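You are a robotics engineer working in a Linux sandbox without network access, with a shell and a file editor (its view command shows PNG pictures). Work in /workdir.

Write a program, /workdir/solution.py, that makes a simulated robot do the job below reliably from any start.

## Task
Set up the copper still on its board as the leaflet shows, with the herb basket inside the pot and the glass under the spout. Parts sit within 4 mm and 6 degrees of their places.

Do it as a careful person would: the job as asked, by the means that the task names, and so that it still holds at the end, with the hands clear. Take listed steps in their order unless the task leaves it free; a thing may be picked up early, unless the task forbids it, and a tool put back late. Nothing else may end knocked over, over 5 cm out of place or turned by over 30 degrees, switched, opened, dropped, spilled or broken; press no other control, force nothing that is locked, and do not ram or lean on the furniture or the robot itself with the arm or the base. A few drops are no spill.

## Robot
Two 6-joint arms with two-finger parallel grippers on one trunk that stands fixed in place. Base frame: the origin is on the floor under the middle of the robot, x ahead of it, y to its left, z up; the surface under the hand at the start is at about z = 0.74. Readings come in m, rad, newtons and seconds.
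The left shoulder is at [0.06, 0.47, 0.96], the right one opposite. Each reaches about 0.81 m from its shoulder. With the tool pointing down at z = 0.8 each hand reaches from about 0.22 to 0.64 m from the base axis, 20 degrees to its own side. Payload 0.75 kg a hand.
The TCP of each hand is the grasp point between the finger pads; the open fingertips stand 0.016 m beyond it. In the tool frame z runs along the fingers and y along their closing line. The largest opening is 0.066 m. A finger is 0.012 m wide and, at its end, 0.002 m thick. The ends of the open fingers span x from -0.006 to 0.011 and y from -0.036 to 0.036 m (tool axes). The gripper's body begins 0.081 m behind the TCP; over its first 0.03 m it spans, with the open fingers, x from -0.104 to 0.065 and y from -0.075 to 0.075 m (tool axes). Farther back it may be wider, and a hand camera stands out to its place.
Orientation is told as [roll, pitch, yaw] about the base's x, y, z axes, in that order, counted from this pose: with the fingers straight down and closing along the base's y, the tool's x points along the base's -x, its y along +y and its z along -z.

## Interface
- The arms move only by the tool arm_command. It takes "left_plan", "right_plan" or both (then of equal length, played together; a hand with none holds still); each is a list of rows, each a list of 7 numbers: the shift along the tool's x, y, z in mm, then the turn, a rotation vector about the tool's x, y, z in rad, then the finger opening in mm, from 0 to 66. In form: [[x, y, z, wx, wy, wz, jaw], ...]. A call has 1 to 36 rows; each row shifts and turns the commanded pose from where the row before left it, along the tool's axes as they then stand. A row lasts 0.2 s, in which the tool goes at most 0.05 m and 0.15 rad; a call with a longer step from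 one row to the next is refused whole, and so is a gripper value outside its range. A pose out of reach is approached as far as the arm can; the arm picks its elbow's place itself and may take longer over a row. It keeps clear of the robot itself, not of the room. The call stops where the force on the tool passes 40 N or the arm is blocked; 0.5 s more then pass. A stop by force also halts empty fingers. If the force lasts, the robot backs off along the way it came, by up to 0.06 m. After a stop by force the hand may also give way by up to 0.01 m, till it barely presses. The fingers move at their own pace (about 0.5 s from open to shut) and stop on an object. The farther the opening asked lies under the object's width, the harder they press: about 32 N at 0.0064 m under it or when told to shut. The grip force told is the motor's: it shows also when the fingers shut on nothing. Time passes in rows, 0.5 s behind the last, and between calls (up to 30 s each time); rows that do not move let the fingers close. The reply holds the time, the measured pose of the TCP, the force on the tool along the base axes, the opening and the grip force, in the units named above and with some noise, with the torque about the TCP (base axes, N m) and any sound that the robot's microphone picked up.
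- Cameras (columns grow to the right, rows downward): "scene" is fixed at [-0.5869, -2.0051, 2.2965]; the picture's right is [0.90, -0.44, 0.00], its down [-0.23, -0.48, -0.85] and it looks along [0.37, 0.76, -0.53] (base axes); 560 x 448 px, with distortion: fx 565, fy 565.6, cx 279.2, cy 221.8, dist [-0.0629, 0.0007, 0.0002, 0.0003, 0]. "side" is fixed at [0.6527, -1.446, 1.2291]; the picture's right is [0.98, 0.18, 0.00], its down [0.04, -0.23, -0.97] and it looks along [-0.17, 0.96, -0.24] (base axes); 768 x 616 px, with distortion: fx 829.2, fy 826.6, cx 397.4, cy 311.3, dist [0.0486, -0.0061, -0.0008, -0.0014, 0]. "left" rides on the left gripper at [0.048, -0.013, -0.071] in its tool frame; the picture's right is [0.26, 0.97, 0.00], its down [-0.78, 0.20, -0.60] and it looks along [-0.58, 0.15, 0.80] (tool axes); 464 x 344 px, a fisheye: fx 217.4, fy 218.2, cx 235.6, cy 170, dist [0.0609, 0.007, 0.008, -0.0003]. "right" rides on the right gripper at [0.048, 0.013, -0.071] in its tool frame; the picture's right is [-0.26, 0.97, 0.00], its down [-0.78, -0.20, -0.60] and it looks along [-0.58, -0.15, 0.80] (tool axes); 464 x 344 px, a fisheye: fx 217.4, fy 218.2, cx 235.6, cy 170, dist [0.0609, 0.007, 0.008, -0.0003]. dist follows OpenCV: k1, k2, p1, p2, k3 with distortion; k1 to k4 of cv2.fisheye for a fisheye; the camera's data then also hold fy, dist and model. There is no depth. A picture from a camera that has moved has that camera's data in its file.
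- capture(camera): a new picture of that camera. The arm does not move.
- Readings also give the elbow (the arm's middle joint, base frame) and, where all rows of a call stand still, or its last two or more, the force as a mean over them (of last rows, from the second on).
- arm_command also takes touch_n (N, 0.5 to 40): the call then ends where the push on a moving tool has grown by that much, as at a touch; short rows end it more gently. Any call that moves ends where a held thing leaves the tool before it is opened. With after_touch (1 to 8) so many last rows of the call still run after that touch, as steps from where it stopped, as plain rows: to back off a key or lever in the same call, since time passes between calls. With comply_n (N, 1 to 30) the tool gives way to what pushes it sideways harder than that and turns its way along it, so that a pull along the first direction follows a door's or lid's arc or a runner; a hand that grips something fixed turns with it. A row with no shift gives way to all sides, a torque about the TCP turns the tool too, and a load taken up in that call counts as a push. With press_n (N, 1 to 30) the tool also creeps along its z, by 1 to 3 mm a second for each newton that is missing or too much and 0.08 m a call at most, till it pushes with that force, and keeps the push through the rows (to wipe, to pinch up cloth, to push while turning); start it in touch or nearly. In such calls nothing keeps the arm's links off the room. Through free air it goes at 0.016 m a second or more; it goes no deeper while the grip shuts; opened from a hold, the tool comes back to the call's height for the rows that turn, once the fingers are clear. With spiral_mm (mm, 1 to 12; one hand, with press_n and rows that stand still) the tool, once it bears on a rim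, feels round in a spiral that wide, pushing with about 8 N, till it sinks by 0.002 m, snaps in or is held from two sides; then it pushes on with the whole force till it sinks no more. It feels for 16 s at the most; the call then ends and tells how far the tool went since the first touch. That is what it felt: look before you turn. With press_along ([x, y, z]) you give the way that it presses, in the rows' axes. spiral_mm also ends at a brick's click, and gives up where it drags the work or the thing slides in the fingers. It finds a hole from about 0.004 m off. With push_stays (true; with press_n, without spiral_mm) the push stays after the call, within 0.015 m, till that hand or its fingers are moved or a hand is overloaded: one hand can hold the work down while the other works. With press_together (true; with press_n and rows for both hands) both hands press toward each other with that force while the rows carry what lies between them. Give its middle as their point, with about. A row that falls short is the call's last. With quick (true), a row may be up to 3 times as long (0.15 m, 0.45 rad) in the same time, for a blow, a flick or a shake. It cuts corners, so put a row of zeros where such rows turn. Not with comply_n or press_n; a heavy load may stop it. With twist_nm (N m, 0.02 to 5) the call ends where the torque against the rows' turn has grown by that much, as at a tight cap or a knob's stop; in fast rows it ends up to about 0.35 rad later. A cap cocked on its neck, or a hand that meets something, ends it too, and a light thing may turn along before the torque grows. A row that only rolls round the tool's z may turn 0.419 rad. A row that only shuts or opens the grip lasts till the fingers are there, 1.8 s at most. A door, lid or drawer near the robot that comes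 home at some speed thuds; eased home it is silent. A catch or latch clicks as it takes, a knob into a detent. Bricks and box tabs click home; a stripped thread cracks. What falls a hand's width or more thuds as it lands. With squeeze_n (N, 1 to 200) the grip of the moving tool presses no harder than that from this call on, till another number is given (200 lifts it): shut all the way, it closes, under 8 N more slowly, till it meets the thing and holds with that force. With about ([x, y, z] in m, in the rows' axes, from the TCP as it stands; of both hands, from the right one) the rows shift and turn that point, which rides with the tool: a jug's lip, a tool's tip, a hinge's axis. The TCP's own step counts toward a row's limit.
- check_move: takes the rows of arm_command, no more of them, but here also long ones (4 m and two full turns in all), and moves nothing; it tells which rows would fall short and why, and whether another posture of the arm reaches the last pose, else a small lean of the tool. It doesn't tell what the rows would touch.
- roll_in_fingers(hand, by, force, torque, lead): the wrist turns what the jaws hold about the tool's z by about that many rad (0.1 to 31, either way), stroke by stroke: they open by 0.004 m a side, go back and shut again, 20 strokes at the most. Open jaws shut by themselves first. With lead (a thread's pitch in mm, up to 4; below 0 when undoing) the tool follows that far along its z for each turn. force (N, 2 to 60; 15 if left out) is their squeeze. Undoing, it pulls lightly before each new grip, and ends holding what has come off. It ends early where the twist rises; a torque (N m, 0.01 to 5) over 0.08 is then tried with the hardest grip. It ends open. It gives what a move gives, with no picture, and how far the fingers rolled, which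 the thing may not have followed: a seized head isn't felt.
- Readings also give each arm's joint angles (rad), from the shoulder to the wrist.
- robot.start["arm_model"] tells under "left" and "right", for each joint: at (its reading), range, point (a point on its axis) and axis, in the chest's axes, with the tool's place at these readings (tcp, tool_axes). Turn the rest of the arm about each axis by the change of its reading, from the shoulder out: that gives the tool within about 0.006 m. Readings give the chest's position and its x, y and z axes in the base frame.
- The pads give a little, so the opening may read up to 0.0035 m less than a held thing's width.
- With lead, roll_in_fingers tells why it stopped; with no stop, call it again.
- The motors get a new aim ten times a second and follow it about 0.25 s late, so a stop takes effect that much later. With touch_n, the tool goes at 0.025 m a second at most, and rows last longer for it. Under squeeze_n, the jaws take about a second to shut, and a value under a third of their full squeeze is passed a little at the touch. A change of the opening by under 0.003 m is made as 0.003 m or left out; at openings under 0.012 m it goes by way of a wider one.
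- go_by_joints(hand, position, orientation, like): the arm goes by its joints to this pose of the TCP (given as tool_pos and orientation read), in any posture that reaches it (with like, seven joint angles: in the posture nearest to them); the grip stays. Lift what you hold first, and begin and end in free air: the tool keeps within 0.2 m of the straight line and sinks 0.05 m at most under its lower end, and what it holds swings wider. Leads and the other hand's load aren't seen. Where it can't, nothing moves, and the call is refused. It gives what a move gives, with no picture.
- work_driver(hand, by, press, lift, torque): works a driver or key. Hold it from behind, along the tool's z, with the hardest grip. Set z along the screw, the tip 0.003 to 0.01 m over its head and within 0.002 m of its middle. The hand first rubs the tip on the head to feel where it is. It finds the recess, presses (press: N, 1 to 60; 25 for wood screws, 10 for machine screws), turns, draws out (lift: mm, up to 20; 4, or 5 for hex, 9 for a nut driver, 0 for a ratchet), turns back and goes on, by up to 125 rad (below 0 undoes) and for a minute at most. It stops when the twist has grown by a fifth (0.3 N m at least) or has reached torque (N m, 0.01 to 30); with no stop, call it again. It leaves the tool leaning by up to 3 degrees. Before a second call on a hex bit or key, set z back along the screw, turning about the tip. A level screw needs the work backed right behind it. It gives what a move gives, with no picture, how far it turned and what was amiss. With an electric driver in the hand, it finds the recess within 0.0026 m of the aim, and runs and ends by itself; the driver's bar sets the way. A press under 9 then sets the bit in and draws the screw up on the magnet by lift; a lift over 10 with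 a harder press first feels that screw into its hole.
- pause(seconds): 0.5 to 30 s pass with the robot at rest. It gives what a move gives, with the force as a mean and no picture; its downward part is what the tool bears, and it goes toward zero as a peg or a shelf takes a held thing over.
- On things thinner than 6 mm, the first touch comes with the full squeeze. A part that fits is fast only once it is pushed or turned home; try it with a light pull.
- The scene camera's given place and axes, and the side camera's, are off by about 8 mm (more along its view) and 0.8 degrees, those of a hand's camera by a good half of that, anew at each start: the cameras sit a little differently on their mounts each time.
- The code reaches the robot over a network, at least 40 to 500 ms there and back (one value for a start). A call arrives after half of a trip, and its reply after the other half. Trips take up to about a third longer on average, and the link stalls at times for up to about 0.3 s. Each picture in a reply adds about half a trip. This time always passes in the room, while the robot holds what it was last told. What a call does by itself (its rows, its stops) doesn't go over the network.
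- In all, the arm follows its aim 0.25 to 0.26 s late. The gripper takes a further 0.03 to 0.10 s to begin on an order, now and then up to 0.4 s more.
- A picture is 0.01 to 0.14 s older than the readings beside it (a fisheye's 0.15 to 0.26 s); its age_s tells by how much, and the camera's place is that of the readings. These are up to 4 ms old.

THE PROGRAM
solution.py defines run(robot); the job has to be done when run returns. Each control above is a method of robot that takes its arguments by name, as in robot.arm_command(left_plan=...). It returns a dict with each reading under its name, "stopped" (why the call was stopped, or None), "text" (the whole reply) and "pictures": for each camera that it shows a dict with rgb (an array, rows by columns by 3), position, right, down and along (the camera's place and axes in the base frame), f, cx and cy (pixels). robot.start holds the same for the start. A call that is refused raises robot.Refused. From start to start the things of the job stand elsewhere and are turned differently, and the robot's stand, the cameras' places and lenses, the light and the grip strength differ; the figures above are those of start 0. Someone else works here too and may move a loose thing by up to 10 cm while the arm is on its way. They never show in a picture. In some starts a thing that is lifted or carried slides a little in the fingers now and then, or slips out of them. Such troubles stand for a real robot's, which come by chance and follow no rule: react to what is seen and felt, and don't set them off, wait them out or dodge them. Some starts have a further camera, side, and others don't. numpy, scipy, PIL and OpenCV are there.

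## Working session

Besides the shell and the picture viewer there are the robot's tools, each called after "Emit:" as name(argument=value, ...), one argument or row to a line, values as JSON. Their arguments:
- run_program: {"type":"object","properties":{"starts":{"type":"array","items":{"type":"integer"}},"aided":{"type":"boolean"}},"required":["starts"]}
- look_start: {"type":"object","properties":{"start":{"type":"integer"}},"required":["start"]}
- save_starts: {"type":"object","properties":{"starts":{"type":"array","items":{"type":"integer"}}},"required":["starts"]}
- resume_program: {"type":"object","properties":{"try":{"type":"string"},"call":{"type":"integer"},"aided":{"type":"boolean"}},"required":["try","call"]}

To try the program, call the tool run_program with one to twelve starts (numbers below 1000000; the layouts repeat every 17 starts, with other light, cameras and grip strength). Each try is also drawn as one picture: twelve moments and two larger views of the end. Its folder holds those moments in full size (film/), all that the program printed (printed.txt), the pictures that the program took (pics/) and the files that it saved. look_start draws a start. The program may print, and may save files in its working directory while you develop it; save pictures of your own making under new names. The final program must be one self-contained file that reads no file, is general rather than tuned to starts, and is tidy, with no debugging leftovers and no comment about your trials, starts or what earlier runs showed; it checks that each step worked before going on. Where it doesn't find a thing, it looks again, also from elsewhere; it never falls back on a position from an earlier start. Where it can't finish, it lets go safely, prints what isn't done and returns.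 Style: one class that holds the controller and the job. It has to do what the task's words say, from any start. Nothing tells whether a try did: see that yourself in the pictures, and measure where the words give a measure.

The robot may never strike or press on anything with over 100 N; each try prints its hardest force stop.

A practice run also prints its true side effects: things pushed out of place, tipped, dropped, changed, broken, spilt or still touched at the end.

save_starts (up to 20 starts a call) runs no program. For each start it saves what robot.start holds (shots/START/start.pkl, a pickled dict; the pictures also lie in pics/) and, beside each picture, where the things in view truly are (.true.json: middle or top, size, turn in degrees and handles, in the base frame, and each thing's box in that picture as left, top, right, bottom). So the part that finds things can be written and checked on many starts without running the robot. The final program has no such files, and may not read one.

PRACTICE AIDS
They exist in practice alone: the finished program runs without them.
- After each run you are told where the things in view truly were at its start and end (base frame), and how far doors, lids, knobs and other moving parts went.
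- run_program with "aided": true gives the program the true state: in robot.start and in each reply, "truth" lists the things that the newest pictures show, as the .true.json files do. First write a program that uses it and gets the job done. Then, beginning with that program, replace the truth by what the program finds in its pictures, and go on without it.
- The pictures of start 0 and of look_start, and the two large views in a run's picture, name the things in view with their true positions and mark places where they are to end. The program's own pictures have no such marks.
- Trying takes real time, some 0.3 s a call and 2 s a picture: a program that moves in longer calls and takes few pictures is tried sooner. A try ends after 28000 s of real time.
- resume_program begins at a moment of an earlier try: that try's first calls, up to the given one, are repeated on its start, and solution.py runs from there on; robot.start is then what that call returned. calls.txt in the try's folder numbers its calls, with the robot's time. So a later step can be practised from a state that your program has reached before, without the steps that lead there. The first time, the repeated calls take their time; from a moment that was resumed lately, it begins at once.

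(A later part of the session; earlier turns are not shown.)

```bash
cd /workdir; cat src/6c_move* src/5_grasps*
```

```text
    # ------------------------------------------------------------ moving

    def postures(self, hand, tools):
        """The true joint angles for true tool frames."""
        return joints_for(hand, inverse(self.arm_base(hand)) @ tools)

    def strains(self, hand, tools, spare=0.0):
        return strain(self.postures(hand, tools) - self.arm_errors(hand)[1], spare)

    def reading_for(self, hand, tool):
        """The joint readings at which the tool is truly at a frame."""
        _, zero, _, _, flange, wander, _ = self.arm_errors(hand)
        true = joints = self.postures(hand, tool @ inverse(nudge(flange + wander)))
        for _ in range(2):
            joints = true - self.joint_slack(hand, joints)[0]
        return joints - zero

    def aim_for(self, hand, joints, way):
        """The commanded frame that brings the joints to these readings, each going its way (-1, 0 or 1)."""
        chain = linkage(hand, joints)
        middle, band = servo_lag(weight_torques(hand, chain), self.load_torques(hand, chain))
        rising, falling = self.lag[hand]
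        aim = joints + middle + way * band + ((1 + way) * rising + (1 - way) * falling) / 2
        return linkage(hand, np.clip(aim, JOINT_LOW + 0.002, JOINT_HIGH - 0.002)).tool

    def note(self, reply):
        self.reading = reply
        for hand in HANDS:
            self.moved_to(hand, self.read_joints(hand))
            self.width[hand] = reply[hand + "_grip_width"]

    def send(self, hand, aims, **options):
        """Plays commanded frames as rows; tells why the arm did not go all the way, or None."""
        frames = [self.command[hand]]
        for aim in aims:
            frames += between(frames[-1], aim, 0.048, 0.145)
        for first in range(0, len(frames) - 1, 36):
            batch = frames[first:first + 37]
            rows = [[*(gap(a, b) / [MM, MM, MM, 1, 1, 1]).tolist(), float(self.jaw[hand] / MM)]
                    for a, b in zip(batch, batch[1:])]
            self.note(self.robot.arm_command(**{hand + "_plan": rows}, **options))
            self.command[hand] = batch[-1]
            why = self.reading["stopped"] or "out of reach" in self.reading["text"] and "out of reach"
            if why:
                self.take_control()
                return why
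        return None

    def drive(self, hand, stages, pace=1.0, learn=True):
        """Moves through stages of true tool frames, easing in and out of each, and comes to rest at the last.

        The joints' friction alone can set off a stop by force; if nothing presses then, the rest is done slower.
        """
        aims, joints = [], self.joints[hand]
        for stage in stages:
            path = np.array([joints] + [self.reading_for(hand, tool) for tool in stage])
            tools = [linkage(hand, q).tool for q in path]
            steps = [np.linalg.norm(gap(a, b).reshape(2, 3), axis=1) / [0.034, 0.12] for a, b in zip(tools, tools[1:])]
            length = np.r_[0, np.cumsum(np.max(steps, 1) + 1e-9)]
            t = np.linspace(0, 1, int(1.5 * length[-1] / pace) + 2)
            rows = np.transpose([np.interp(length[-1] * t * t * (3 - 2 * t), length, column) for column in path.T])
            ways = np.sign(np.diff(rows, axis=0)) * (np.ptp(rows, axis=0) > 0.0006)
            aims += [self.aim_for(hand, q, way) for q, way in zip(rows[1:], ways)]
            joints = rows[-1]
        why = self.send(hand, aims + [aims[-1]] * 2 + [self.aim_for(hand, joints, 0)])
        if why and "force" in why and pace > 0.25 and np.linalg.norm(self.reading[hand + "_force"]) < FRICTION:
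            _, i, j = min((np.linalg.norm(self.reading_for(hand, tool) - self.joints[hand]), i, j)
                          for i, stage in enumerate(stages) for j, tool in enumerate(stage))
            return self.drive(hand, [stages[i][j:], *stages[i + 1:]], pace / 2, learn)
        if why:
            raise Stopped(hand, why)
        if learn:
            miss = np.clip(joints - self.joints[hand], -0.03, 0.03)
            self.lag[hand] += 0.7 * miss * np.array([ways[-1] > 0, ways[-1] < 0])
            self.lag[hand] = np.clip(self.lag[hand], -MOST_LAG, MOST_LAG)

    def glide(self, hand, tool, pace=0.5, learn=True):
        """Moves the tool on a straight line."""
        self.drive(hand, [between(self.tool(hand), tool, 0.008, 0.05)], pace, learn)

    def settle(self, hand, tool, tolerance, pace=0.5):
        """Glides to a frame, and makes up for what the soft joints fell short of it."""
        for _ in range(4):
            self.glide(hand, tool, pace)
            if np.linalg.norm(gap(self.tool(hand), tool) * [1, 1, 1, 0.05, 0.05, 0.05]) < tolerance:
                break

    def unsteadiness(self, hand):
        """By what factor a stretched arm comes to rest less exactly than a bent one."""
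        return np.clip(0.9 / max(self.joints[hand][2] - CROOK, 0.1), 1, 1.6) ** 2

    def set_jaw(self, hand, opening, **options):
        self.jaw[hand] = float(np.clip(opening, 0, OPEN))
        self.send(hand, [self.command[hand]] * 3, **options)

    def take_control(self):
        """Sets the commanded frames to known ones. Rows only change them, and a stop of one arm resets both."""
        for hand in HANDS:
            aim = self.command[hand] = self.aim_for(hand, self.joints[hand], 0)
            with suppress(self.robot.Refused):
                self.note(self.robot.go_by_joints(
                    hand=hand, position=aim[:3, 3].tolist(), like=np.insert(self.joints[hand], 2, 0).tolist(),
                    orientation=Rotation.from_matrix(aim[:3, :3] @ FINGERS_DOWN).as_euler("xyz").tolist()))

    # ------------------------------------------------------------ routes

    def clouds(self, without=()):
        """Points on all parts that stand on the table."""
        return np.concatenate([[UP * TABLE], self.unsafe] + [
            apply(self.pose(name), SHAPES[name].cloud) for name in self.anchor
            if name not in without and name not in self.held_by])

    def scene(self, hand, without=()):
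        """Points on everything that a hand has to keep clear of."""
        other, load = OTHER[hand], self.load_of(OTHER[hand])
        scene = np.r_[self.clouds(without), arm_cloud(other, self.tool(other), self.width[other])]
        return scene if load is None or load in without else np.r_[scene, apply(self.pose(load), SHAPES[load].cloud)]

    def sweep(self, hand, start, goal, tipping):
        """Tool frames on the way by the joints, or None. A load is tipped at most so much more than the ends ask."""
        first, last = self.postures(hand, np.array([start, goal]))
        base, tools = self.arm_base(hand), []
        for t in np.linspace(0, 1, int(np.abs((last - first) * [1, 1, 1, 0.5, 0.5, 0.4]).max() / 0.03) + 2)[1:]:
            tool = base @ linkage(hand, first + t * (last - first)).tool
            up = tool[:3, :3] @ unit((1 - t) * start[2, :3] + t * goal[2, :3])
            excess = np.arccos(np.clip(up[2], -1, 1)) - tipping
            if excess > 0:
                righted = rotation(unit(np.cross(up, UP)) * excess) @ tool[:3, :3]
                tool = frame(apply(tool, -UP * WRIST), righted) @ frame(UP * WRIST)
            tools.append(tool)
        steps = np.abs(np.diff(np.r_[[first], self.postures(hand, np.array(tools))], axis=0))
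        easy = np.isfinite(self.strains(hand, np.array(tools), -0.1))
        cramped = easy.argmax()  # the way may lead out of a cramped posture, but not into one
        return tools if easy[max(cramped, 2):].all() and steps[cramped:].max() < 0.25 and steps.max() < 0.5 else None

    def escapes(self, hand, tool):
        """Frames above a tool frame and drawn back from it."""
        inward = unit((SHOULDER[hand] - apply(tool, -UP * WRIST)) * [1, 1, 0])
        shifts = [(0.04, 0), (0.09, 0), (0.16, 0), (0.05, 0.04), (0.11, 0.06), (0.19, 0.08), (0.27, 0.13), (0.02, 0.1),
                  (0.1, 0.17)]
        tools = np.array([frame(UP * up + inward * back) @ tool for up, back in shifts] + [backed(tool, 0.07)])
        return list(tools[np.isfinite(self.strains(hand, tools))])

    def route(self, hand, goal, margin=0.02, tipping=np.pi):
        """Stages from here to a goal, over a few frames whose sweeps are free, or None.

        The way is the shortest one, or with a load one that stays low and off the table's edge.
        """
        start, scene, name = self.tool(hand), self.scene(hand), self.load_of(hand)
        load = name and (SHAPES[name], self.own_pose(name))
        nodes = [start, goal, *self.escapes(hand, start), *self.escapes(hand, goal)] + [PARK[hand]] * (not name)
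        width = max(self.width[hand], self.jaw[hand])
        ends = [(end, room(hand, end, width, scene, load)) for end in (start, goal)]

        def is_free(tool):
            needed = min(clear - 1.5 * MM + 0.2 * np.linalg.norm(gap(end, tool) * [1, 1, 1, 0.1, 0.1, 0.1])
                         for end, clear in ends)
            return room(hand, tool, width, scene, load) >= min(margin, needed)

        joints = self.postures(hand, np.array(nodes))
        lengths = np.linalg.norm((joints[:, None] - joints) * [1, 1, 1, 0.3, 0.3, 0.2], axis=-1) + 0.08
        if load:
            risks = np.array([fall_cost(name, node @ load[1]) for node in nodes])
            lengths *= 1 + risks[:, None] + risks
        for i, node in enumerate(nodes[2:], 2):
            if not is_free(node):
                lengths[i], lengths[:, i] = np.inf, np.inf
        sweeps = {}
        while True:
            before = dijkstra(lengths, indices=0, return_predecessors=True)[1]
            if before[1] < 0:
                return None
            legs = [(before[1], 1)]
            while legs[0][0] != 0:
                legs.insert(0, (before[legs[0][0]], legs[0][0]))
            for leg in (leg for leg in legs if leg not in sweeps):
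                tools = self.sweep(hand, nodes[leg[0]], nodes[leg[1]], tipping)
                if tools is None or not all(is_free(tool) for tool in tools[1::4] + tools):
                    lengths[leg] = np.inf
                    break
                sweeps[leg] = tools
            else:
                return [sweeps[leg] for leg in legs]

    def travel(self, hand, goal):
        """Takes the widest free way to a goal, slower where it is narrow, and keeps a load level if it can."""
        name = self.load_of(hand)
        limit = MOST_TIPPING.get(name, np.pi) if self.dead_ends[name] < 4 else np.pi
        for tipping in [t for t in (0, 25 * DEG, np.pi) if t <= limit] if name else [np.pi]:
            for margin, pace in ((0.02, 0.75 if name else 1.0), (0.012, 0.75), (0.007, 0.6), (0.003, 0.4)):
                stages = self.route(hand, goal, margin, tipping)
                if stages:
                    return self.drive(hand, stages, pace)
        self.dead_ends[name] += 1
        raise Failure(f"the {hand} arm finds no free way")

    def park(self, hand):
        """Takes a hand to its side of the table; a load stays as level as it is."""
        goal = PARK[hand]
        if self.load_of(hand):
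            axes = frame(axes=self.tool(hand)[:3, :3])
            goals = np.array([frame(goal[:3, 3] + [0.08, 0, 0]) @ spin(angle) @ axes for angle in AZIMUTHS])
            goal = goals[self.strains(hand, goals).argmin()]
        if np.linalg.norm(gap(self.tool(hand), goal)[:3]) > 0.03:
            self.travel(hand, goal)


# ---------------------------------------------------------------- grasps and viewpoints

PAD = np.array([3, 0, 9]) * MM  # where in the tool frame a part is gripped
BACK_OFF = 0.05
HOVER = 0.018
LEAST_RELEASE = 0.005  # the least by which the fingers open to let go
GRAZE = -0.0025  # the shapes are generous, so this much overlap will do as a last resort
STOPOVER_COST = 2.0
TABLE_EDGE = 0.22
AZIMUTHS = np.arange(0, 360, 7.5) * DEG
FINE_TURNS = np.arange(0, 360, 3.75) * DEG
TILTS = np.arange(-15, 91, 7.5) * DEG
RESCUE = 1.5  # the cost of a grasp that is meant for a part that has fallen over


def grasp_at(point, axes):
    return frame(np.array(point) * MM, axes) @ frame(-PAD)


def upright_grasps(height, width, cost=0.0, round_part=True, azimuths=AZIMUTHS, tilts=TILTS):
    """Grasps on an upright cylinder. Those of one kind are the same grasp if the part is turned."""
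    return [(grasp_at((0, 0, height), aimed(azimuth, tilt)), width, (height, tilt, round_part or azimuth), cost)
            for azimuth in azimuths for tilt in tilts]


def rescue_grasps(height, width):
    """Grasps on a cylinder from its side and from its foot."""
    return upright_grasps(height, width, RESCUE, azimuths=AZIMUTHS[::2], tilts=np.arange(60, 181, 15) * DEG)


def ring_grasps(radius, height, width, tilts=TILTS):
    """Grasps across the wall of a ring that stands on three legs."""
    return [(grasp_at((radius * np.cos(angle), radius * np.sin(angle), height), aimed(angle + side * np.pi / 2, tilt)),
             width, (tilt, side, i % (len(AZIMUTHS) // 3)), min(0.5 * tilt ** 2, RESCUE))
            for i, angle in enumerate(AZIMUTHS) for side in (1, -1) for tilt in tilts]


def rim_grasps(radius, height, width):
    """Grasps on the upper and lower face of a ring, from outside."""
    on_edge = [rotation([0, 0, side * np.pi / 2]) for side in (1, -1)]
    return [(grasp_at((radius * np.cos(angle), radius * np.sin(angle), height),
                      aimed(angle + np.pi + slant * DEG, np.pi / 2) @ roll), width, (slant, k, i % 8, "rim"), RESCUE)
            for i, angle in enumerate(AZIMUTHS[::2]) for slant in (-35, 0, 35) for k, roll in enumerate(on_edge)]


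def bar_grasps(point, slope, width, cost):
    """Grasps on a bar that runs along x and rises by `slope` degrees."""
    bar, grasps = np.array([np.cos(slope * DEG), 0, np.sin(slope * DEG)]), []
    for azimuth in AZIMUTHS[::2]:
        for tilt in TILTS[TILTS > 0]:
            along = aimed(azimuth, tilt)[:, 2]
            for side in (1, -1):
                closing = side * unit(np.cross(along, bar))
                if abs(along @ bar) < 0.93:
                    grasps.append((grasp_at(point, np.c_[np.cross(closing, along), closing, along]), width,
                                   (tilt, azimuth, side, point[0]), cost + 0.4 * (along @ bar) ** 2))
    return grasps


def tippings(radius, angle):
    """A round foot tipped over its edge, in eight directions."""
    edge = frame([radius * MM, 0, 0])
    tipped = edge @ frame(axes=rotation([0, angle * DEG, 0])) @ inverse(edge)
    return [spin(way) @ tipped @ spin(-way) for way in np.arange(8) * np.pi / 4]


def part(name, grasps, mass, centre, support, seat, entry, leads=((0, 0, 0),), play=8, tips=(), release=-1):
    """A part goes `entry` deep into its seat, its `leads` first, and is let go `release` above it.

    Each finger stands `play` off before it shuts. Where there is no room for the hand, the part may be let go in one
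    of the poses `tips`, from which it rights itself.
    """
    frames, widths, kinds, costs = zip(*grasps)
    index = {kind: i for i, kind in enumerate(dict.fromkeys(kinds))}
    widths = np.array(widths) * MM
    return SimpleNamespace(
        name=name, frames=np.array(frames), width=widths, opening=np.minimum(widths + 2 * play * MM, OPEN),
        kind=np.array([index[kind] for kind in kinds]), cost=np.array(costs, float), checked=False, mass=mass,
        centre=np.array(centre) * MM, support=support, seat=np.array(seat) * MM, entry=entry * MM,
        leads=np.array(leads) * MM, tips=[np.eye(4), *tips], release=release * MM)


PARTS = {entry.name: entry for entry in [  # in the order of the leaflet
    part("burner", upright_grasps(20, 47.8) + upright_grasps(24, 47.8, 0.5) + rescue_grasps(10, 47.8),
         0.08, (0, 0, 15), "board", (*POT_AT, 18), 6, play=6),
    part("trivet", ring_grasps(46, 60.5, 8) + ring_grasps(46, 57, 8, np.radians([120, 150, 180]))
         + rim_grasps(46, 60.2, 11.6),
         0.12, (0, 0, 52), "board", (*POT_AT, 18), 8, [(*leg, 0) for leg in LEGS]),
    part("pot", upright_grasps(93, 53) + rescue_grasps(95, 53), 0.25, (0, 0, 42), "trivet", (0, 0, 58), 8),
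    part("basket", upright_grasps(57, 14) + rescue_grasps(17, 46.4), 0.03, (0, 0, 25), "pot", (0, 0, 66), 38),
    part("head", upright_grasps(92, 21) + rescue_grasps(94, 21), 0.12, (0, 0, 42), "pot", (0, 0, 92), 13.5),
    part("glass", upright_grasps(44, 41.2) + upright_grasps(51, 42, 0.3, azimuths=FINE_TURNS) + rescue_grasps(12, 37.6),
         0.04, (0, 0, 24), "board", (*GLASS_AT, 18), 6, play=6, tips=tippings(18, 8) + tippings(18, 13)),
    part("cooler", upright_grasps(90, 17.8, round_part=False),
         0.25, (0, -2, 35), "board", (*COOLER_AT, 100), 16, [(0, 20, 0), (0, -20, 0)]),
    part("pipe", bar_grasps((52, 0, 116.8), -7, 13.2, 0) + bar_grasps((28, 0, 116), 10, 13.9, 0.7)
         + bar_grasps((85, 0, 107.1), -22, 12.3, 0.7) + bar_grasps((125, 0, 84.8), -38, 11.2, 3 * RESCUE)
         + upright_grasps(84, 29.4, 2 * RESCUE, False, np.radians([60, 75, 90, 105, 120, 240, 255, 270, 285, 300]),
                          np.arange(15, 136, 15) * DEG),
         0.07, (55, 0, 92), "head", (0, 0, 12), 17, [(0, 0, 74.5), (PIPE_SPAN, 0, 0)]),
    part("thermometer", upright_grasps(36.5, 34) + rescue_grasps(12, 4.4),
         0.02, (0, 0, 35), "pipe", (0, 0, 116), 20, play=6, release=3.5),  # pressed down, it would lean in its socket
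]}
# What has to come off before a part can be moved.
COVERS = {"burner": ["trivet"], "trivet": ["pot"], "pot": ["head", "basket"], "basket": ["head"], "head": ["pipe"],
          "cooler": ["pipe"], "pipe": ["thermometer"]}


def backed(tool, distance=BACK_OFF):
    return tool @ frame(-UP * distance)


def same_turns(name):
    """The turns about its upright that leave a part as it is."""
    return [spin(angle) for angle in (np.arange(0, 6.28, PERIOD[name]) if name in PERIOD else FINE_TURNS)]


def best_of_kind(name, costs):
    """For each grasp, the least cost among those of its kind."""
    kinds = PARTS[name].kind
    least = np.full(kinds.max() + 1, np.inf)
    np.minimum.at(least, kinds, costs)
    return least[kinds]


def graspable(name):
    """A part's grasps, with those ruled out in which the hand would meet the part itself."""
    grasps, cloud = PARTS[name], SHAPES[name].cloud
    if not grasps.checked:
        for i, tool in enumerate(grasps.frames):
            way_in = [hand_room(backed(tool, back), grasps.opening[i], cloud) for back in (0, 0.012, 0.025)]
            if hand_room(tool, grasps.width[i] + 4 * MM, cloud) < 0 or min(way_in) < 2 * MM:
                grasps.cost[i] = np.inf
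        grasps.checked = True
    return grasps


def free_air(points, fence=0.70):
    """The least distance of points from the table, the robot's platform and the leaflet's stand."""
    x, y, z = points.T
    leaflet = np.maximum(0.87 * (fence + 0.55 * (z - TABLE) - x), np.abs(y) - 0.42)
    return min(z.min() - TABLE, np.maximum(x - 0.22, z - 0.91).min(), leaflet.min(), 0.84 - x.max())


def free_spots(name, scene):
    """Points on the table with room for a part."""
    radius = np.abs([SHAPES[name].low[:2], SHAPES[name].high[:2]]).max() * (0.75 if name == "pipe" else 1)
    spots = np.mgrid[0.3:0.67:0.02, -0.44:0.45:0.02, TABLE:1:1].reshape(3, -1).T
    clear = cKDTree(scene[:, :2]).query(spots[:, :2])[0] - radius
    return spots[(clear > 0.015) & (spots[:, 0] - radius > TABLE_EDGE + 0.01)]


def fall_cost(name, pose):
    """What it is worth to keep a part low and away from the table's edge, in case it slips."""
    x, _, z = apply(pose, middle_of(name))
    return 4 * max(z - 0.88, 0) + 7 * max(TABLE_EDGE + 0.22 - x, 0)


def arm_cloud(hand, tool, width, step=3):
    """Points on the surface of a whole arm."""
    chain = linkage(hand, joints_for(hand, tool))
    links = np.r_[np.linspace(SHOULDER[hand], chain.elbow, 12), np.linspace(chain.elbow, chain.wrist, 16)]
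    around = unit(np.delete(np.indices((3, 3, 3)).reshape(3, -1).T - 1.0, 13, 0)) * LINK_RADIUS
    return np.concatenate([(links[:, None] + around).reshape(-1, 3)]
                          + [apply(pose, model.cloud[::step]) for model, pose in hand_pieces(tool, width)])


def room(hand, tool, width, scene, load=None):
    """The least distance of a hand, its forearm and its load (a shape and its pose in the hand) from all else."""
    least = min(hand_room(tool, width, scene), free_air(apply(tool, finger_corners(width)), 0.8),
                free_air(apply(tool, PALM_CORNERS)))
    high = scene[scene[:, 2] > 0.9]
    if len(high):
        chain = linkage(hand, joints_for(hand, tool))
        along = chain.wrist - chain.elbow
        nearest = chain.elbow + np.outer(np.clip((high - chain.elbow) @ along / FOREARM ** 2, 0, 1.05), along)
        least = min(least, np.linalg.norm(high - nearest, axis=1).min() - LINK_RADIUS)
    if load:
        model, pose = load[0], tool @ load[1]
        local = apply(inverse(pose), scene)
        local = local[((local > model.low - 0.03) & (local < model.high + 0.03)).all(1)]
        least = min(least, distance_to(model, local).min(initial=0.03), free_air(apply(pose, model.cloud[::4]), 0.8))
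    return least


def viewpoints(mount, target, distances):
    """Tool frames from which the camera has a target over the fingers, and the ways in which it then looks."""
    axes = np.array([aimed(azimuth, tilt) for azimuth in AZIMUTHS[::2] for tilt in TILTS[2::2]])
    rays = [mount[:3, :3] @ unit(np.array([side, up, 1])) for side, up in ((-0.5, -0.62), (0, -0.4), (0.5, -0.62))]
    axes, ways = np.tile(axes, (len(rays), 1, 1)), np.concatenate([axes @ ray for ray in rays])
    tools = np.tile(np.eye(4), (len(distances), len(axes), 1, 1))
    tools[..., :3, :3] = axes
    tools[..., :3, 3] = target - np.multiply.outer(distances, ways) - axes @ mount[:3, 3]
    return tools.reshape(-1, 4, 4), np.tile(ways, (len(distances), 1)), np.repeat(distances, len(axes))
```

```bash
cd /workdir; cat src/2_parts*; cat src/6b_find*
```

```text
# ---------------------------------------------------------------- the parts
# Each part's frame lies in the middle of its foot, z up.

POT_AT, COOLER_AT, GLASS_AT = (-78.2, 18.1), (81.9, 18.0), (81.9, -55.3)
LEGS = [(46 * np.cos(a), 46 * np.sin(a)) for a in np.radians([90, 210, 330])]
PIPE_SPAN = 160

SHAPES = {
    "board": shape(
        slab(300, 180, 18, 3),
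        ring(25.5, 27.8, 18, 23.8, at=POT_AT),
        *[ring(4.4, 7.7, 18, 25.8, at=np.add(POT_AT, leg)) for leg in LEGS],
        ring(19.4, 21.8, 18, 23.8, at=GLASS_AT),
        turned([(0, 18), (33.7, 18), (33.7, 25.9), (16.6, 36.1), (16.5, 40), (21.3, 57.7), (14.8, 81.5), (23, 82.5),
                (44.3, 90.9), (44.3, 100), (0, 100)], at=COOLER_AT),
        ring(41.4, 43.3, 100, 116, at=COOLER_AT, arc=(-79, 259))),
    "burner": shape(turned([(0, 0), (23.4, 0), (24.1, 1.2), *curve([(24.1, 20.7), (20.1, 26), (15, 28.8), (7, 29.3)]),
                            (7, 35.3), (2.9, 35.3), (2.9, 42), (0, 42)])),
    "trivet": shape(ring(42.3, 49.9, 54.4, 66), *[rod(3.3, 0, 54.4, at=leg) for leg in LEGS]),
    "pot": shape(turned([(0, 0), *curve([(40.9, 0), (53.7, 10), (59.3, 24), (60.4, 38), (57.2, 52), (48, 66),
                                         (35.6, 76.2), (26.4, 80.4)]), (26.4, 104), (24.6, 104)],
                        hidden=[(24.6, 55), (0, 55)])),
    "basket": shape(turned([(0, 0), (23.2, 0), (23.2, 38.2), (27.2, 38.2), (27.2, 39.4), (20.5, 39.4)],
                           hidden=[(20.5, 2), (0, 2)]),
                    turned([(2.2, 34), (2.2, 46), (4.1, 46), (7, 48.3), (7, 61.7), (4.9, 64), (0, 64)],
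                           hidden=[(0, 2), (2.2, 2)])),
    "head": shape(turned([(28, 0), (30.1, 0), *curve([(30.1, 16), (38.6, 25), (40.2, 38), (37.1, 51), (25.5, 63),
                                                      (16.2, 73), (10.7, 79.5)]), (10.7, 102), (7.7, 102)],
                         hidden=[(7.7, 70), (0, 70), (0, 45), (28, 40)])),
    "glass": shape(turned([(0, 0), (18, 0), (21.8, 55)], hidden=[(20, 55), (16.5, 7), (0, 7)])),
    "cooler": shape(turned([(0, 0), (39.8, 0), (39.8, 69.5), (41.3, 72.2), (36.7, 72.2)], hidden=[(37, 55), (0, 55)]),
                    turned([(9, 75), (9, 97), (7, 97)], hidden=[(7, 55), (9, 55)]),
                    tube(curve([(0, -39, 9.9), (0, -50, 9.9), (0, -60, 9.7), (0, -67, 8.6), (0, -72.9, 4.9)], 4),
                         3.5, 3.5)),
    "pipe": shape(turned([(11.8, 74.5), (14.7, 74.5), (14.7, 92.8), (8.6, 103.2), (6.5, 116), (6, 116.2), (6, 136),
                          (3.5, 136)], hidden=[(3.5, 106), (0, 106), (0, 90), (11.8, 90)]),
                  tube(curve([(4, 0, 108), (25, 0, 115.4), (50, 0, 117), (75, 0, 110.8), (100, 0, 100.4),
                              (125, 0, 84.8), (149.7, 0, 60), (160, 0, 36), (PIPE_SPAN, 0, 18)], 10), 7.3, 4.7),
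                  turned([(0, 0), (4.8, 0), (4.8, 18)], hidden=[(4, 22), (0, 22)], at=(PIPE_SPAN, 0))),
    "thermometer": shape(turned([(0, 29.7), (15.2, 29.7), (17, 32.2), (17, 40.6), (16, 42), (0, 42)]),
                         turned([(0, 0), (1.2, 0), (2.2, 3.5), (2.2, 29.7), (0, 29.7)])),
    "holder": shape(turned([(0, 0), (20, 0), (20, 4.5), (8.8, 4.5), (8.8, 27), (0, 27)])),
    "rest": shape(slab(220, 60, 12, 3), rod(10.6, 12, 102, at=(-80, 0)), ring(6.3, 13, 12, 24.2, at=(80, 0))),
}

COLOUR_OF = {"board": "dark wood", "rest": "pale wood", "pot": "copper", "cooler": "copper", "head": "copper",
             "pipe": "copper", "trivet": "iron", "basket": "brass", "burner": "brass", "glass": "green",
             "holder": "pale wood", "thermometer": "white"}
# After what turn about its upright a part looks the same again; the others are round.
PERIOD = {"board": 2 * np.pi, "rest": 2 * np.pi, "pipe": 2 * np.pi, "cooler": 2 * np.pi, "trivet": 2 * np.pi / 3}
LONG = ("board", "rest", "pipe")
PIPE_ON_REST = 12 * MM
DIAL = UP * 36 * MM
ABOUT_DIAL = carried(frame(-DIAL))
SPOUT_BACK = np.array([(0, -48, 15), (0, -58, 15), (0, -68, 13.5)]) * MM


def turns_of(name, step):
    period = PERIOD.get(name, 2 * np.pi)
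    return np.arange(0, period - 1e-6, step)


def middle_of(name):
    return (SHAPES[name].low + SHAPES[name].high) / 2


def laid(name, turn):
    """The pose of a part that is turned by a rotation vector and lies on the table, its middle over the origin."""
    pose = frame(axes=rotation(turn)) @ frame(-middle_of(name))
    return raised(pose, TABLE - apply(pose, SHAPES[name].cloud)[:, 2].min())


def stances(name, fallen):
    """The ways in which a part stands on the table, or else may lie there after a fall."""
    if not fallen:
        foot = frame(UP * (TABLE + PIPE_ON_REST * (name == "pipe")))
        return [foot @ spin(angle) for angle in turns_of(name, 6 * DEG)[:None if name in LONG else 1]]
    if name == "pipe":
        return [spin(angle) @ laid(name, [side * np.pi / 2, 0, 0])
                for side in (1, -1) for angle in turns_of(name, 0.17)]
    return [laid(name, [np.pi, 0, 0])] + [spin(angle) @ laid(name, [tilt * DEG, 0, 0])
                                          for tilt in (-40, -65, -90, -115, -140) for angle in np.arange(0, 6.28, 0.35)]


# A thermometer that has toppled may hide its white dial: it lies on the dial, on the rim, or on rim and tip.
TOPPLED = {"thermometer": [np.array([spin(angle) @ laid("thermometer", [tilt * DEG, 0, 0]) for angle in angles])
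                           for tilt, angles in ((180, [0]), (90, np.arange(0, 6.28, 0.35)),
                                                (64, np.arange(0, 6.28, 0.35)))]}

    # ------------------------------------------------------------ finding things

    def best_views(self, name, pose, views, count):
        """The views that show a part at a pose best, and for each the other parts in its camera's frame."""
        shown = []
        for view in views:
            local = inverse(view.camera) @ pose
            share = in_view(view, apply(local, SHAPES[name].cloud[::5])).mean()
            if share > 0.35:
                shown.append((share ** 2 / np.linalg.norm(local[:3, 3]), len(shown), view))
        views = [view for _, _, view in sorted(shown, reverse=True)[:count]]
        return views, [[(SHAPES[other], inverse(view.camera) @ self.pose(other), 2 * MM)
                        for other in self.anchor if other != name] for view in views]

    def rate_place(self, name, pose, views, slack):
        """Fits a part near a pose in the views that show it best. Gives their support and the fitted pose."""
        fits = []
        for view, others in zip(*self.best_views(name, pose, views, 6)):
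            prior = self.resting_doubt(name, pose, slack, 1.2 * slack) + spread(0.35 * slack, 0.06 * slack)
            fit = fit_shape(view, SHAPES[name], inverse(view.camera) @ pose, prior, others)
            if fit and fit.count >= 25:
                fits.append((fit.support, view.camera @ fit.pose))
            if len(fits) == 3 or len(fits) == 2 and max(fits[0][0], fits[1][0]) < 0.4:
                break
        if not fits:
            return 0, pose
        found = np.median([gap(pose, fitted) for _, fitted in fits], 0)
        scatter = np.mean([np.linalg.norm(gap(pose, fitted)[:3] - found[:3]) for _, fitted in fits])
        fitted = pose @ nudge(found)
        pose = frame([*fitted[:2, 3], pose[2, 3]]) @ spin(heading(fitted @ inverse(pose))) @ frame(axes=pose[:3, :3])
        support = np.mean([support for support, _ in fits])
        return support - 25 * max(scatter - 2 * MM, 0) - 0.04 * (3 - len(fits)), pose

    def rate_fallen(self, name, pose, views):
        """Like rate_place, for a part that may lie askew and on other things."""
        deviations = np.array([6 * MM] * 3 + [6 * DEG if name == "pipe" else 11 * DEG] * 3)
        deviations[5] *= {"pipe": 1, "trivet": 3}.get(name, 0)
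        best, screens = self.best_views(name, pose, views, 4)
        if len(best) < 2:
            return 0, pose
        return self.rate_place(name, fit_in_views(SHAPES[name], pose, best, screens, deviations), views, 2.0)

    def best_turn(self, name, pose, views, step=5 * DEG, reach=np.pi, lead=0):
        """Turns a nearly round part so that its legs or its spout lie on edges. Also tells how clearly.

        The present turn is kept unless another beats it by `lead`.
        """
        angles = wrapped(turns_of(name, step))
        angles = angles[np.abs(angles) <= reach]
        scores = np.zeros(len(angles))
        thin = shape(*SHAPES[name].solids[1:] if name == "trivet" else SHAPES[name].solids[2:])
        for view in views:
            local = inverse(view.camera) @ pose
            if np.linalg.norm(local[:3, 3]) > 0.5 or in_view(view, apply(local, SHAPES[name].cloud[::5])).mean() < 0.5:
                continue
            others = [(SHAPES[other], inverse(view.camera) @ self.pose(other), MM)
                      for other in self.anchor if other != name]
            fit = fit_shape(view, shape(SHAPES[name].solids[0]), local, spread([3, 3, 2], [0.5, 0.5, 0.01]), others)
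            if not fit or fit.support < 0.45:
                continue
            for i, angle in enumerate(angles):
                turned_pose = fit.pose @ spin(angle)
                points, normals = visible_edges(view, thin, turned_pose,
                                                others + [(shape(SHAPES[name].solids[0]), fit.pose, MM)], 2.0)
                if len(points):
                    strength = edge_scores(view, turned_pose, points, normals, np.zeros((1, 6)), 1.3)[0]
                    scores[i] += len(points) * (strength - 0.3)
        best = (scores + lead * (angles == 0)).argmax()
        rival = scores[np.abs(wrapped(angles - angles[best], PERIOD[name])) > 5.5 * step].max()
        return pose @ spin(angles[best]), scores[best] - max(rival, 0)

    def follow_spout(self, view):
        """The cooler may spin in the fingers, which only its spout shows."""
        pose = self.pose("cooler")
        found, clarity = self.best_turn("cooler", pose, [view], 2.5 * DEG, 36 * DEG, lead=6)
        if clarity > 4.5:
            self.anchor["cooler"] = self.own_pose("cooler") @ inverse(pose) @ found
            self.state[self.slot["cooler"]] = 0
            self.loosen("cooler", spread(0, [0, 0, 1.5]))

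    def resting_doubt(self, name, pose, shift, turn):
        """The covariance of a part at rest, given deviations in mm and degrees along the table."""
        loose = 2.0 if lean(pose) > 4 * DEG else 0.8 if name == "pipe" else 0.1
        turn = turn if name in PERIOD or loose > 1 else 0.01
        about_middle = carried(frame(-apply(pose, middle_of(name))) @ pose)
        return about_middle @ spread([shift, shift, loose], [loose, loose, turn]) @ about_middle.T

    def slid_places(self, name, poses, views, shifts=NEARBY):
        """The places round some poses, level with them, at which a part's outline lies best on edges."""
        steps, turns = np.arange(-40, 41, 4) * MM, np.arange(-8, 9, 2) * DEG if name in PERIOD else [0]
        moves = np.array([[(x, y, 0), (0, 0, turn)] for x in steps for y in steps for turn in turns])
        places = []
        for pose, shift in product(poses, shifts):
            start, scores, twists = frame(shift) @ pose, np.zeros(len(moves)), (moves @ pose[:3, :3]).reshape(-1, 6)
            for view, others in zip(*self.best_views(name, start, views, 4)):
                local = inverse(view.camera) @ start
                points, normals = visible_edges(view, SHAPES[name], local, others, 6.0)
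                if len(points) > 8:
                    scores += edge_scores(view, local, points, normals, twists, 3.0) - 0.3
            places.append((scores.max(), start @ nudge(twists[scores.argmax()])))
        return [pose for _, pose in sorted(places, key=lambda place: -place[0])[:4 + len(shifts) // 20]]

    def places_of(self, name, views, volume, low, fallen):
        """Where a part may be: a bonus for each place, the support that it needs, the support it has, and the pose."""
        model, (least, count) = SHAPES[name], (0.42, 16) if name == "thermometer" else (0.48, 6)
        for filling, pose in likely_places(model, stances(name, False), volume, low, count):
            if not self.overlaps(name, pose):
                yield 0.3 * filling, least, *self.rate_place(name, pose, views, 4.0)
        if name in self.last_seen:
            for pose in self.slid_places(name, [self.last_seen[name]], views):
                yield 0.12, least + 0.12, *self.rate_place(name, pose, views, 4.0)
            for poses in TOPPLED.get(name, ()):
                for pose in self.slid_places(name, frame([*self.last_seen[name][:2, 3], 0]) @ poses, views):
                    yield 0.08, least + 0.12, *self.rate_place(name, pose, views, 4.0)
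        if name not in PERIOD:  # by the outline alone, as a glaring picture may not show the colour
            for poses in [stances(name, False)] + TOPPLED.get(name, [])[:fallen]:
                for pose in self.slid_places(name, poses, views, EVERYWHERE):
                    yield 0.04, least + 0.16, *self.rate_place(name, pose, views, 4.0)
        if fallen and name != "board":
            lying = [raised(pose, height) for pose in stances(name, True) + stances(name, False)[:1]
                     for height in (0, 0.018)]
            for filling, pose in likely_places(model, lying, volume, low, 14):
                yield 0.3 * filling - 0.15, least + 0.08, *self.rate_fallen(name, pose, views)
            if name in PARTS and self.has_seat(name):
                yield 0.09, least, *self.rate_fallen(name, self.seat(name), views)

    def search(self, names, views, centre=None, fallen=False):
        """Looks for parts in views whose cameras are known, all over the table or round a centre."""
        side = 0.8 if fallen else 0.68
        low, high = np.array([0.2, -side, TABLE + 2 * MM]), np.array([0.86, side, TABLE + 0.15])
        if centre is not None:
            low[:2], high[:2] = centre[:2] - 0.26, centre[:2] + 0.26
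        volumes = colour_volumes(views, {COLOUR_OF[name] for name in names}, low, high)
        for name in names:
            places = self.places_of(name, views, self.unexplained(volumes[COLOUR_OF[name]], low), low, fallen)
            found = [(bonus + support - 0.2 * sum(np.linalg.norm(pose[:3, 3] - mirage) < 0.02
                                                  for mirage in self.mirages[name]), pose)
                     for bonus, needed, support, pose in places if support > needed and self.may_rest(name, pose)]
            if found:
                pose = max(found, key=lambda place: place[0])[1]
                if name in ("trivet", "cooler"):
                    pose, self.clarity[name] = self.best_turn(name, pose, views)
                self.believe(name, pose, self.resting_doubt(name, pose, 4, 4) + spread(fallen, fallen))
                self.unproven.add(name)

    def may_rest(self, name, pose):
        """Whether a part can be at a pose that is of use: within reach, on the table or on another part."""
        cloud = apply(pose, SHAPES[name].cloud)
        gaps = {other: distance_to(SHAPES[other], apply(inverse(self.pose(other)), cloud)).min()
                for other in self.anchor if other != name}
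        borne = min([cloud[:, 2].min() - TABLE, *gaps.values()]) < PIPE_ON_REST + 3 * MM
        nearest = min(np.linalg.norm((cloud - SHOULDER[hand])[:, :2], axis=1).min() for hand in HANDS)
        return borne and nearest < REACH and gaps.get("board", 0) > -7 * MM and not self.overlaps(name, pose)

    def unexplained(self, volume, low):
        """A colour volume without the cells that known parts fill."""
        volume = volume.copy()
        for name in self.anchor:
            cloud = (apply(self.pose(name), SHAPES[name].cloud) - low) / CELL
            first, last = np.maximum([cloud.min(0) - 1, cloud.max(0) + 3], 0).astype(int)
            cells = first + np.argwhere(volume[tuple(map(slice, first, last))] > 0.1)
            filled = distance_to(SHAPES[name], apply(inverse(self.pose(name)), cells * CELL + low), CELL) < 2 * MM
            volume[tuple(cells[filled].T)] = 0
        return volume

    def overlaps(self, name, pose):
        """Whether a part at this pose would stand inside another."""
        cloud = apply(pose, SHAPES[name].cloud[::3])
        return any((distance_to(SHAPES[other], apply(inverse(self.pose(other)), cloud), MM) < -2 * MM).mean() > 0.12
                   for other in self.anchor if other != name)

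    def replay(self, views, names):
        """Fits parts to earlier views, then gives each view its camera anew. Tells how well the fits were borne out."""
        now, supports = dict(self.joints), []
        for view in views:
            for hand in HANDS:
                self.moved_to(hand, view.joints[hand])
            fits = self.study(view.hand, view, names)
            supports += [fit.support for fit in fits.values() if fit.good]
        for view in views:
            self.moved_to(view.hand, view.joints[view.hand])
            view.camera = self.camera_slopes(view.hand)[0]
        for hand in HANDS:
            self.moved_to(hand, now[hand])
        return sum(supports)

    def find_board(self, views):
        """Tries the likely places of the board in turn; the arms' errors are not known yet."""
        before = self.state.copy(), self.doubt.copy()
        best = (0, None, *before)
        low, high = np.array([0.25, -0.45, TABLE + 2 * MM]), np.array([0.8, 0.45, TABLE + 0.13])
        volume = colour_volumes(views, ["dark wood"], low, high)["dark wood"]
        for _, pose in likely_places(SHAPES["board"], stances("board", False), volume, low, 5):
            for pose in (pose, pose @ spin(np.pi)):
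                for order in (views, views[::-1]):
                    self.state, self.doubt = before[0].copy(), before[1].copy()
                    self.believe("board", pose, self.resting_doubt("board", pose, 15, 5))
                    score = self.replay(order, ["board"])
                    if score > best[0]:
                        best = score, pose, self.state, self.doubt
                    if best[0] > 0.62 * len(views):
                        self.anchor["board"], self.state, self.doubt = best[1:]
                        return
        if best[0] < 0.35 * len(views):
            self.anchor.pop("board", None)
            self.state, self.doubt = before
            raise Failure("the board was not found")
        self.anchor["board"], self.state, self.doubt = best[1:]

    def make_sense(self, views, middle):
        """Finds the board in the views of the table's middle, and then all else."""
        for view in middle:
            self.study_fingers(view.hand, view)
        for view in views:
            mask_fingers(view, self.mount(view.hand), OPEN)
        self.replay(views, [])
        self.find_board(middle)
        self.replay([view for view in views if not any(view is other for other in middle)], ["board"])
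        self.replay(views, [])
        for _ in range(2):
            missing = [name for name in COLOUR_OF if name not in self.anchor]
            self.search(missing, views)
            self.replay(views, missing)
```

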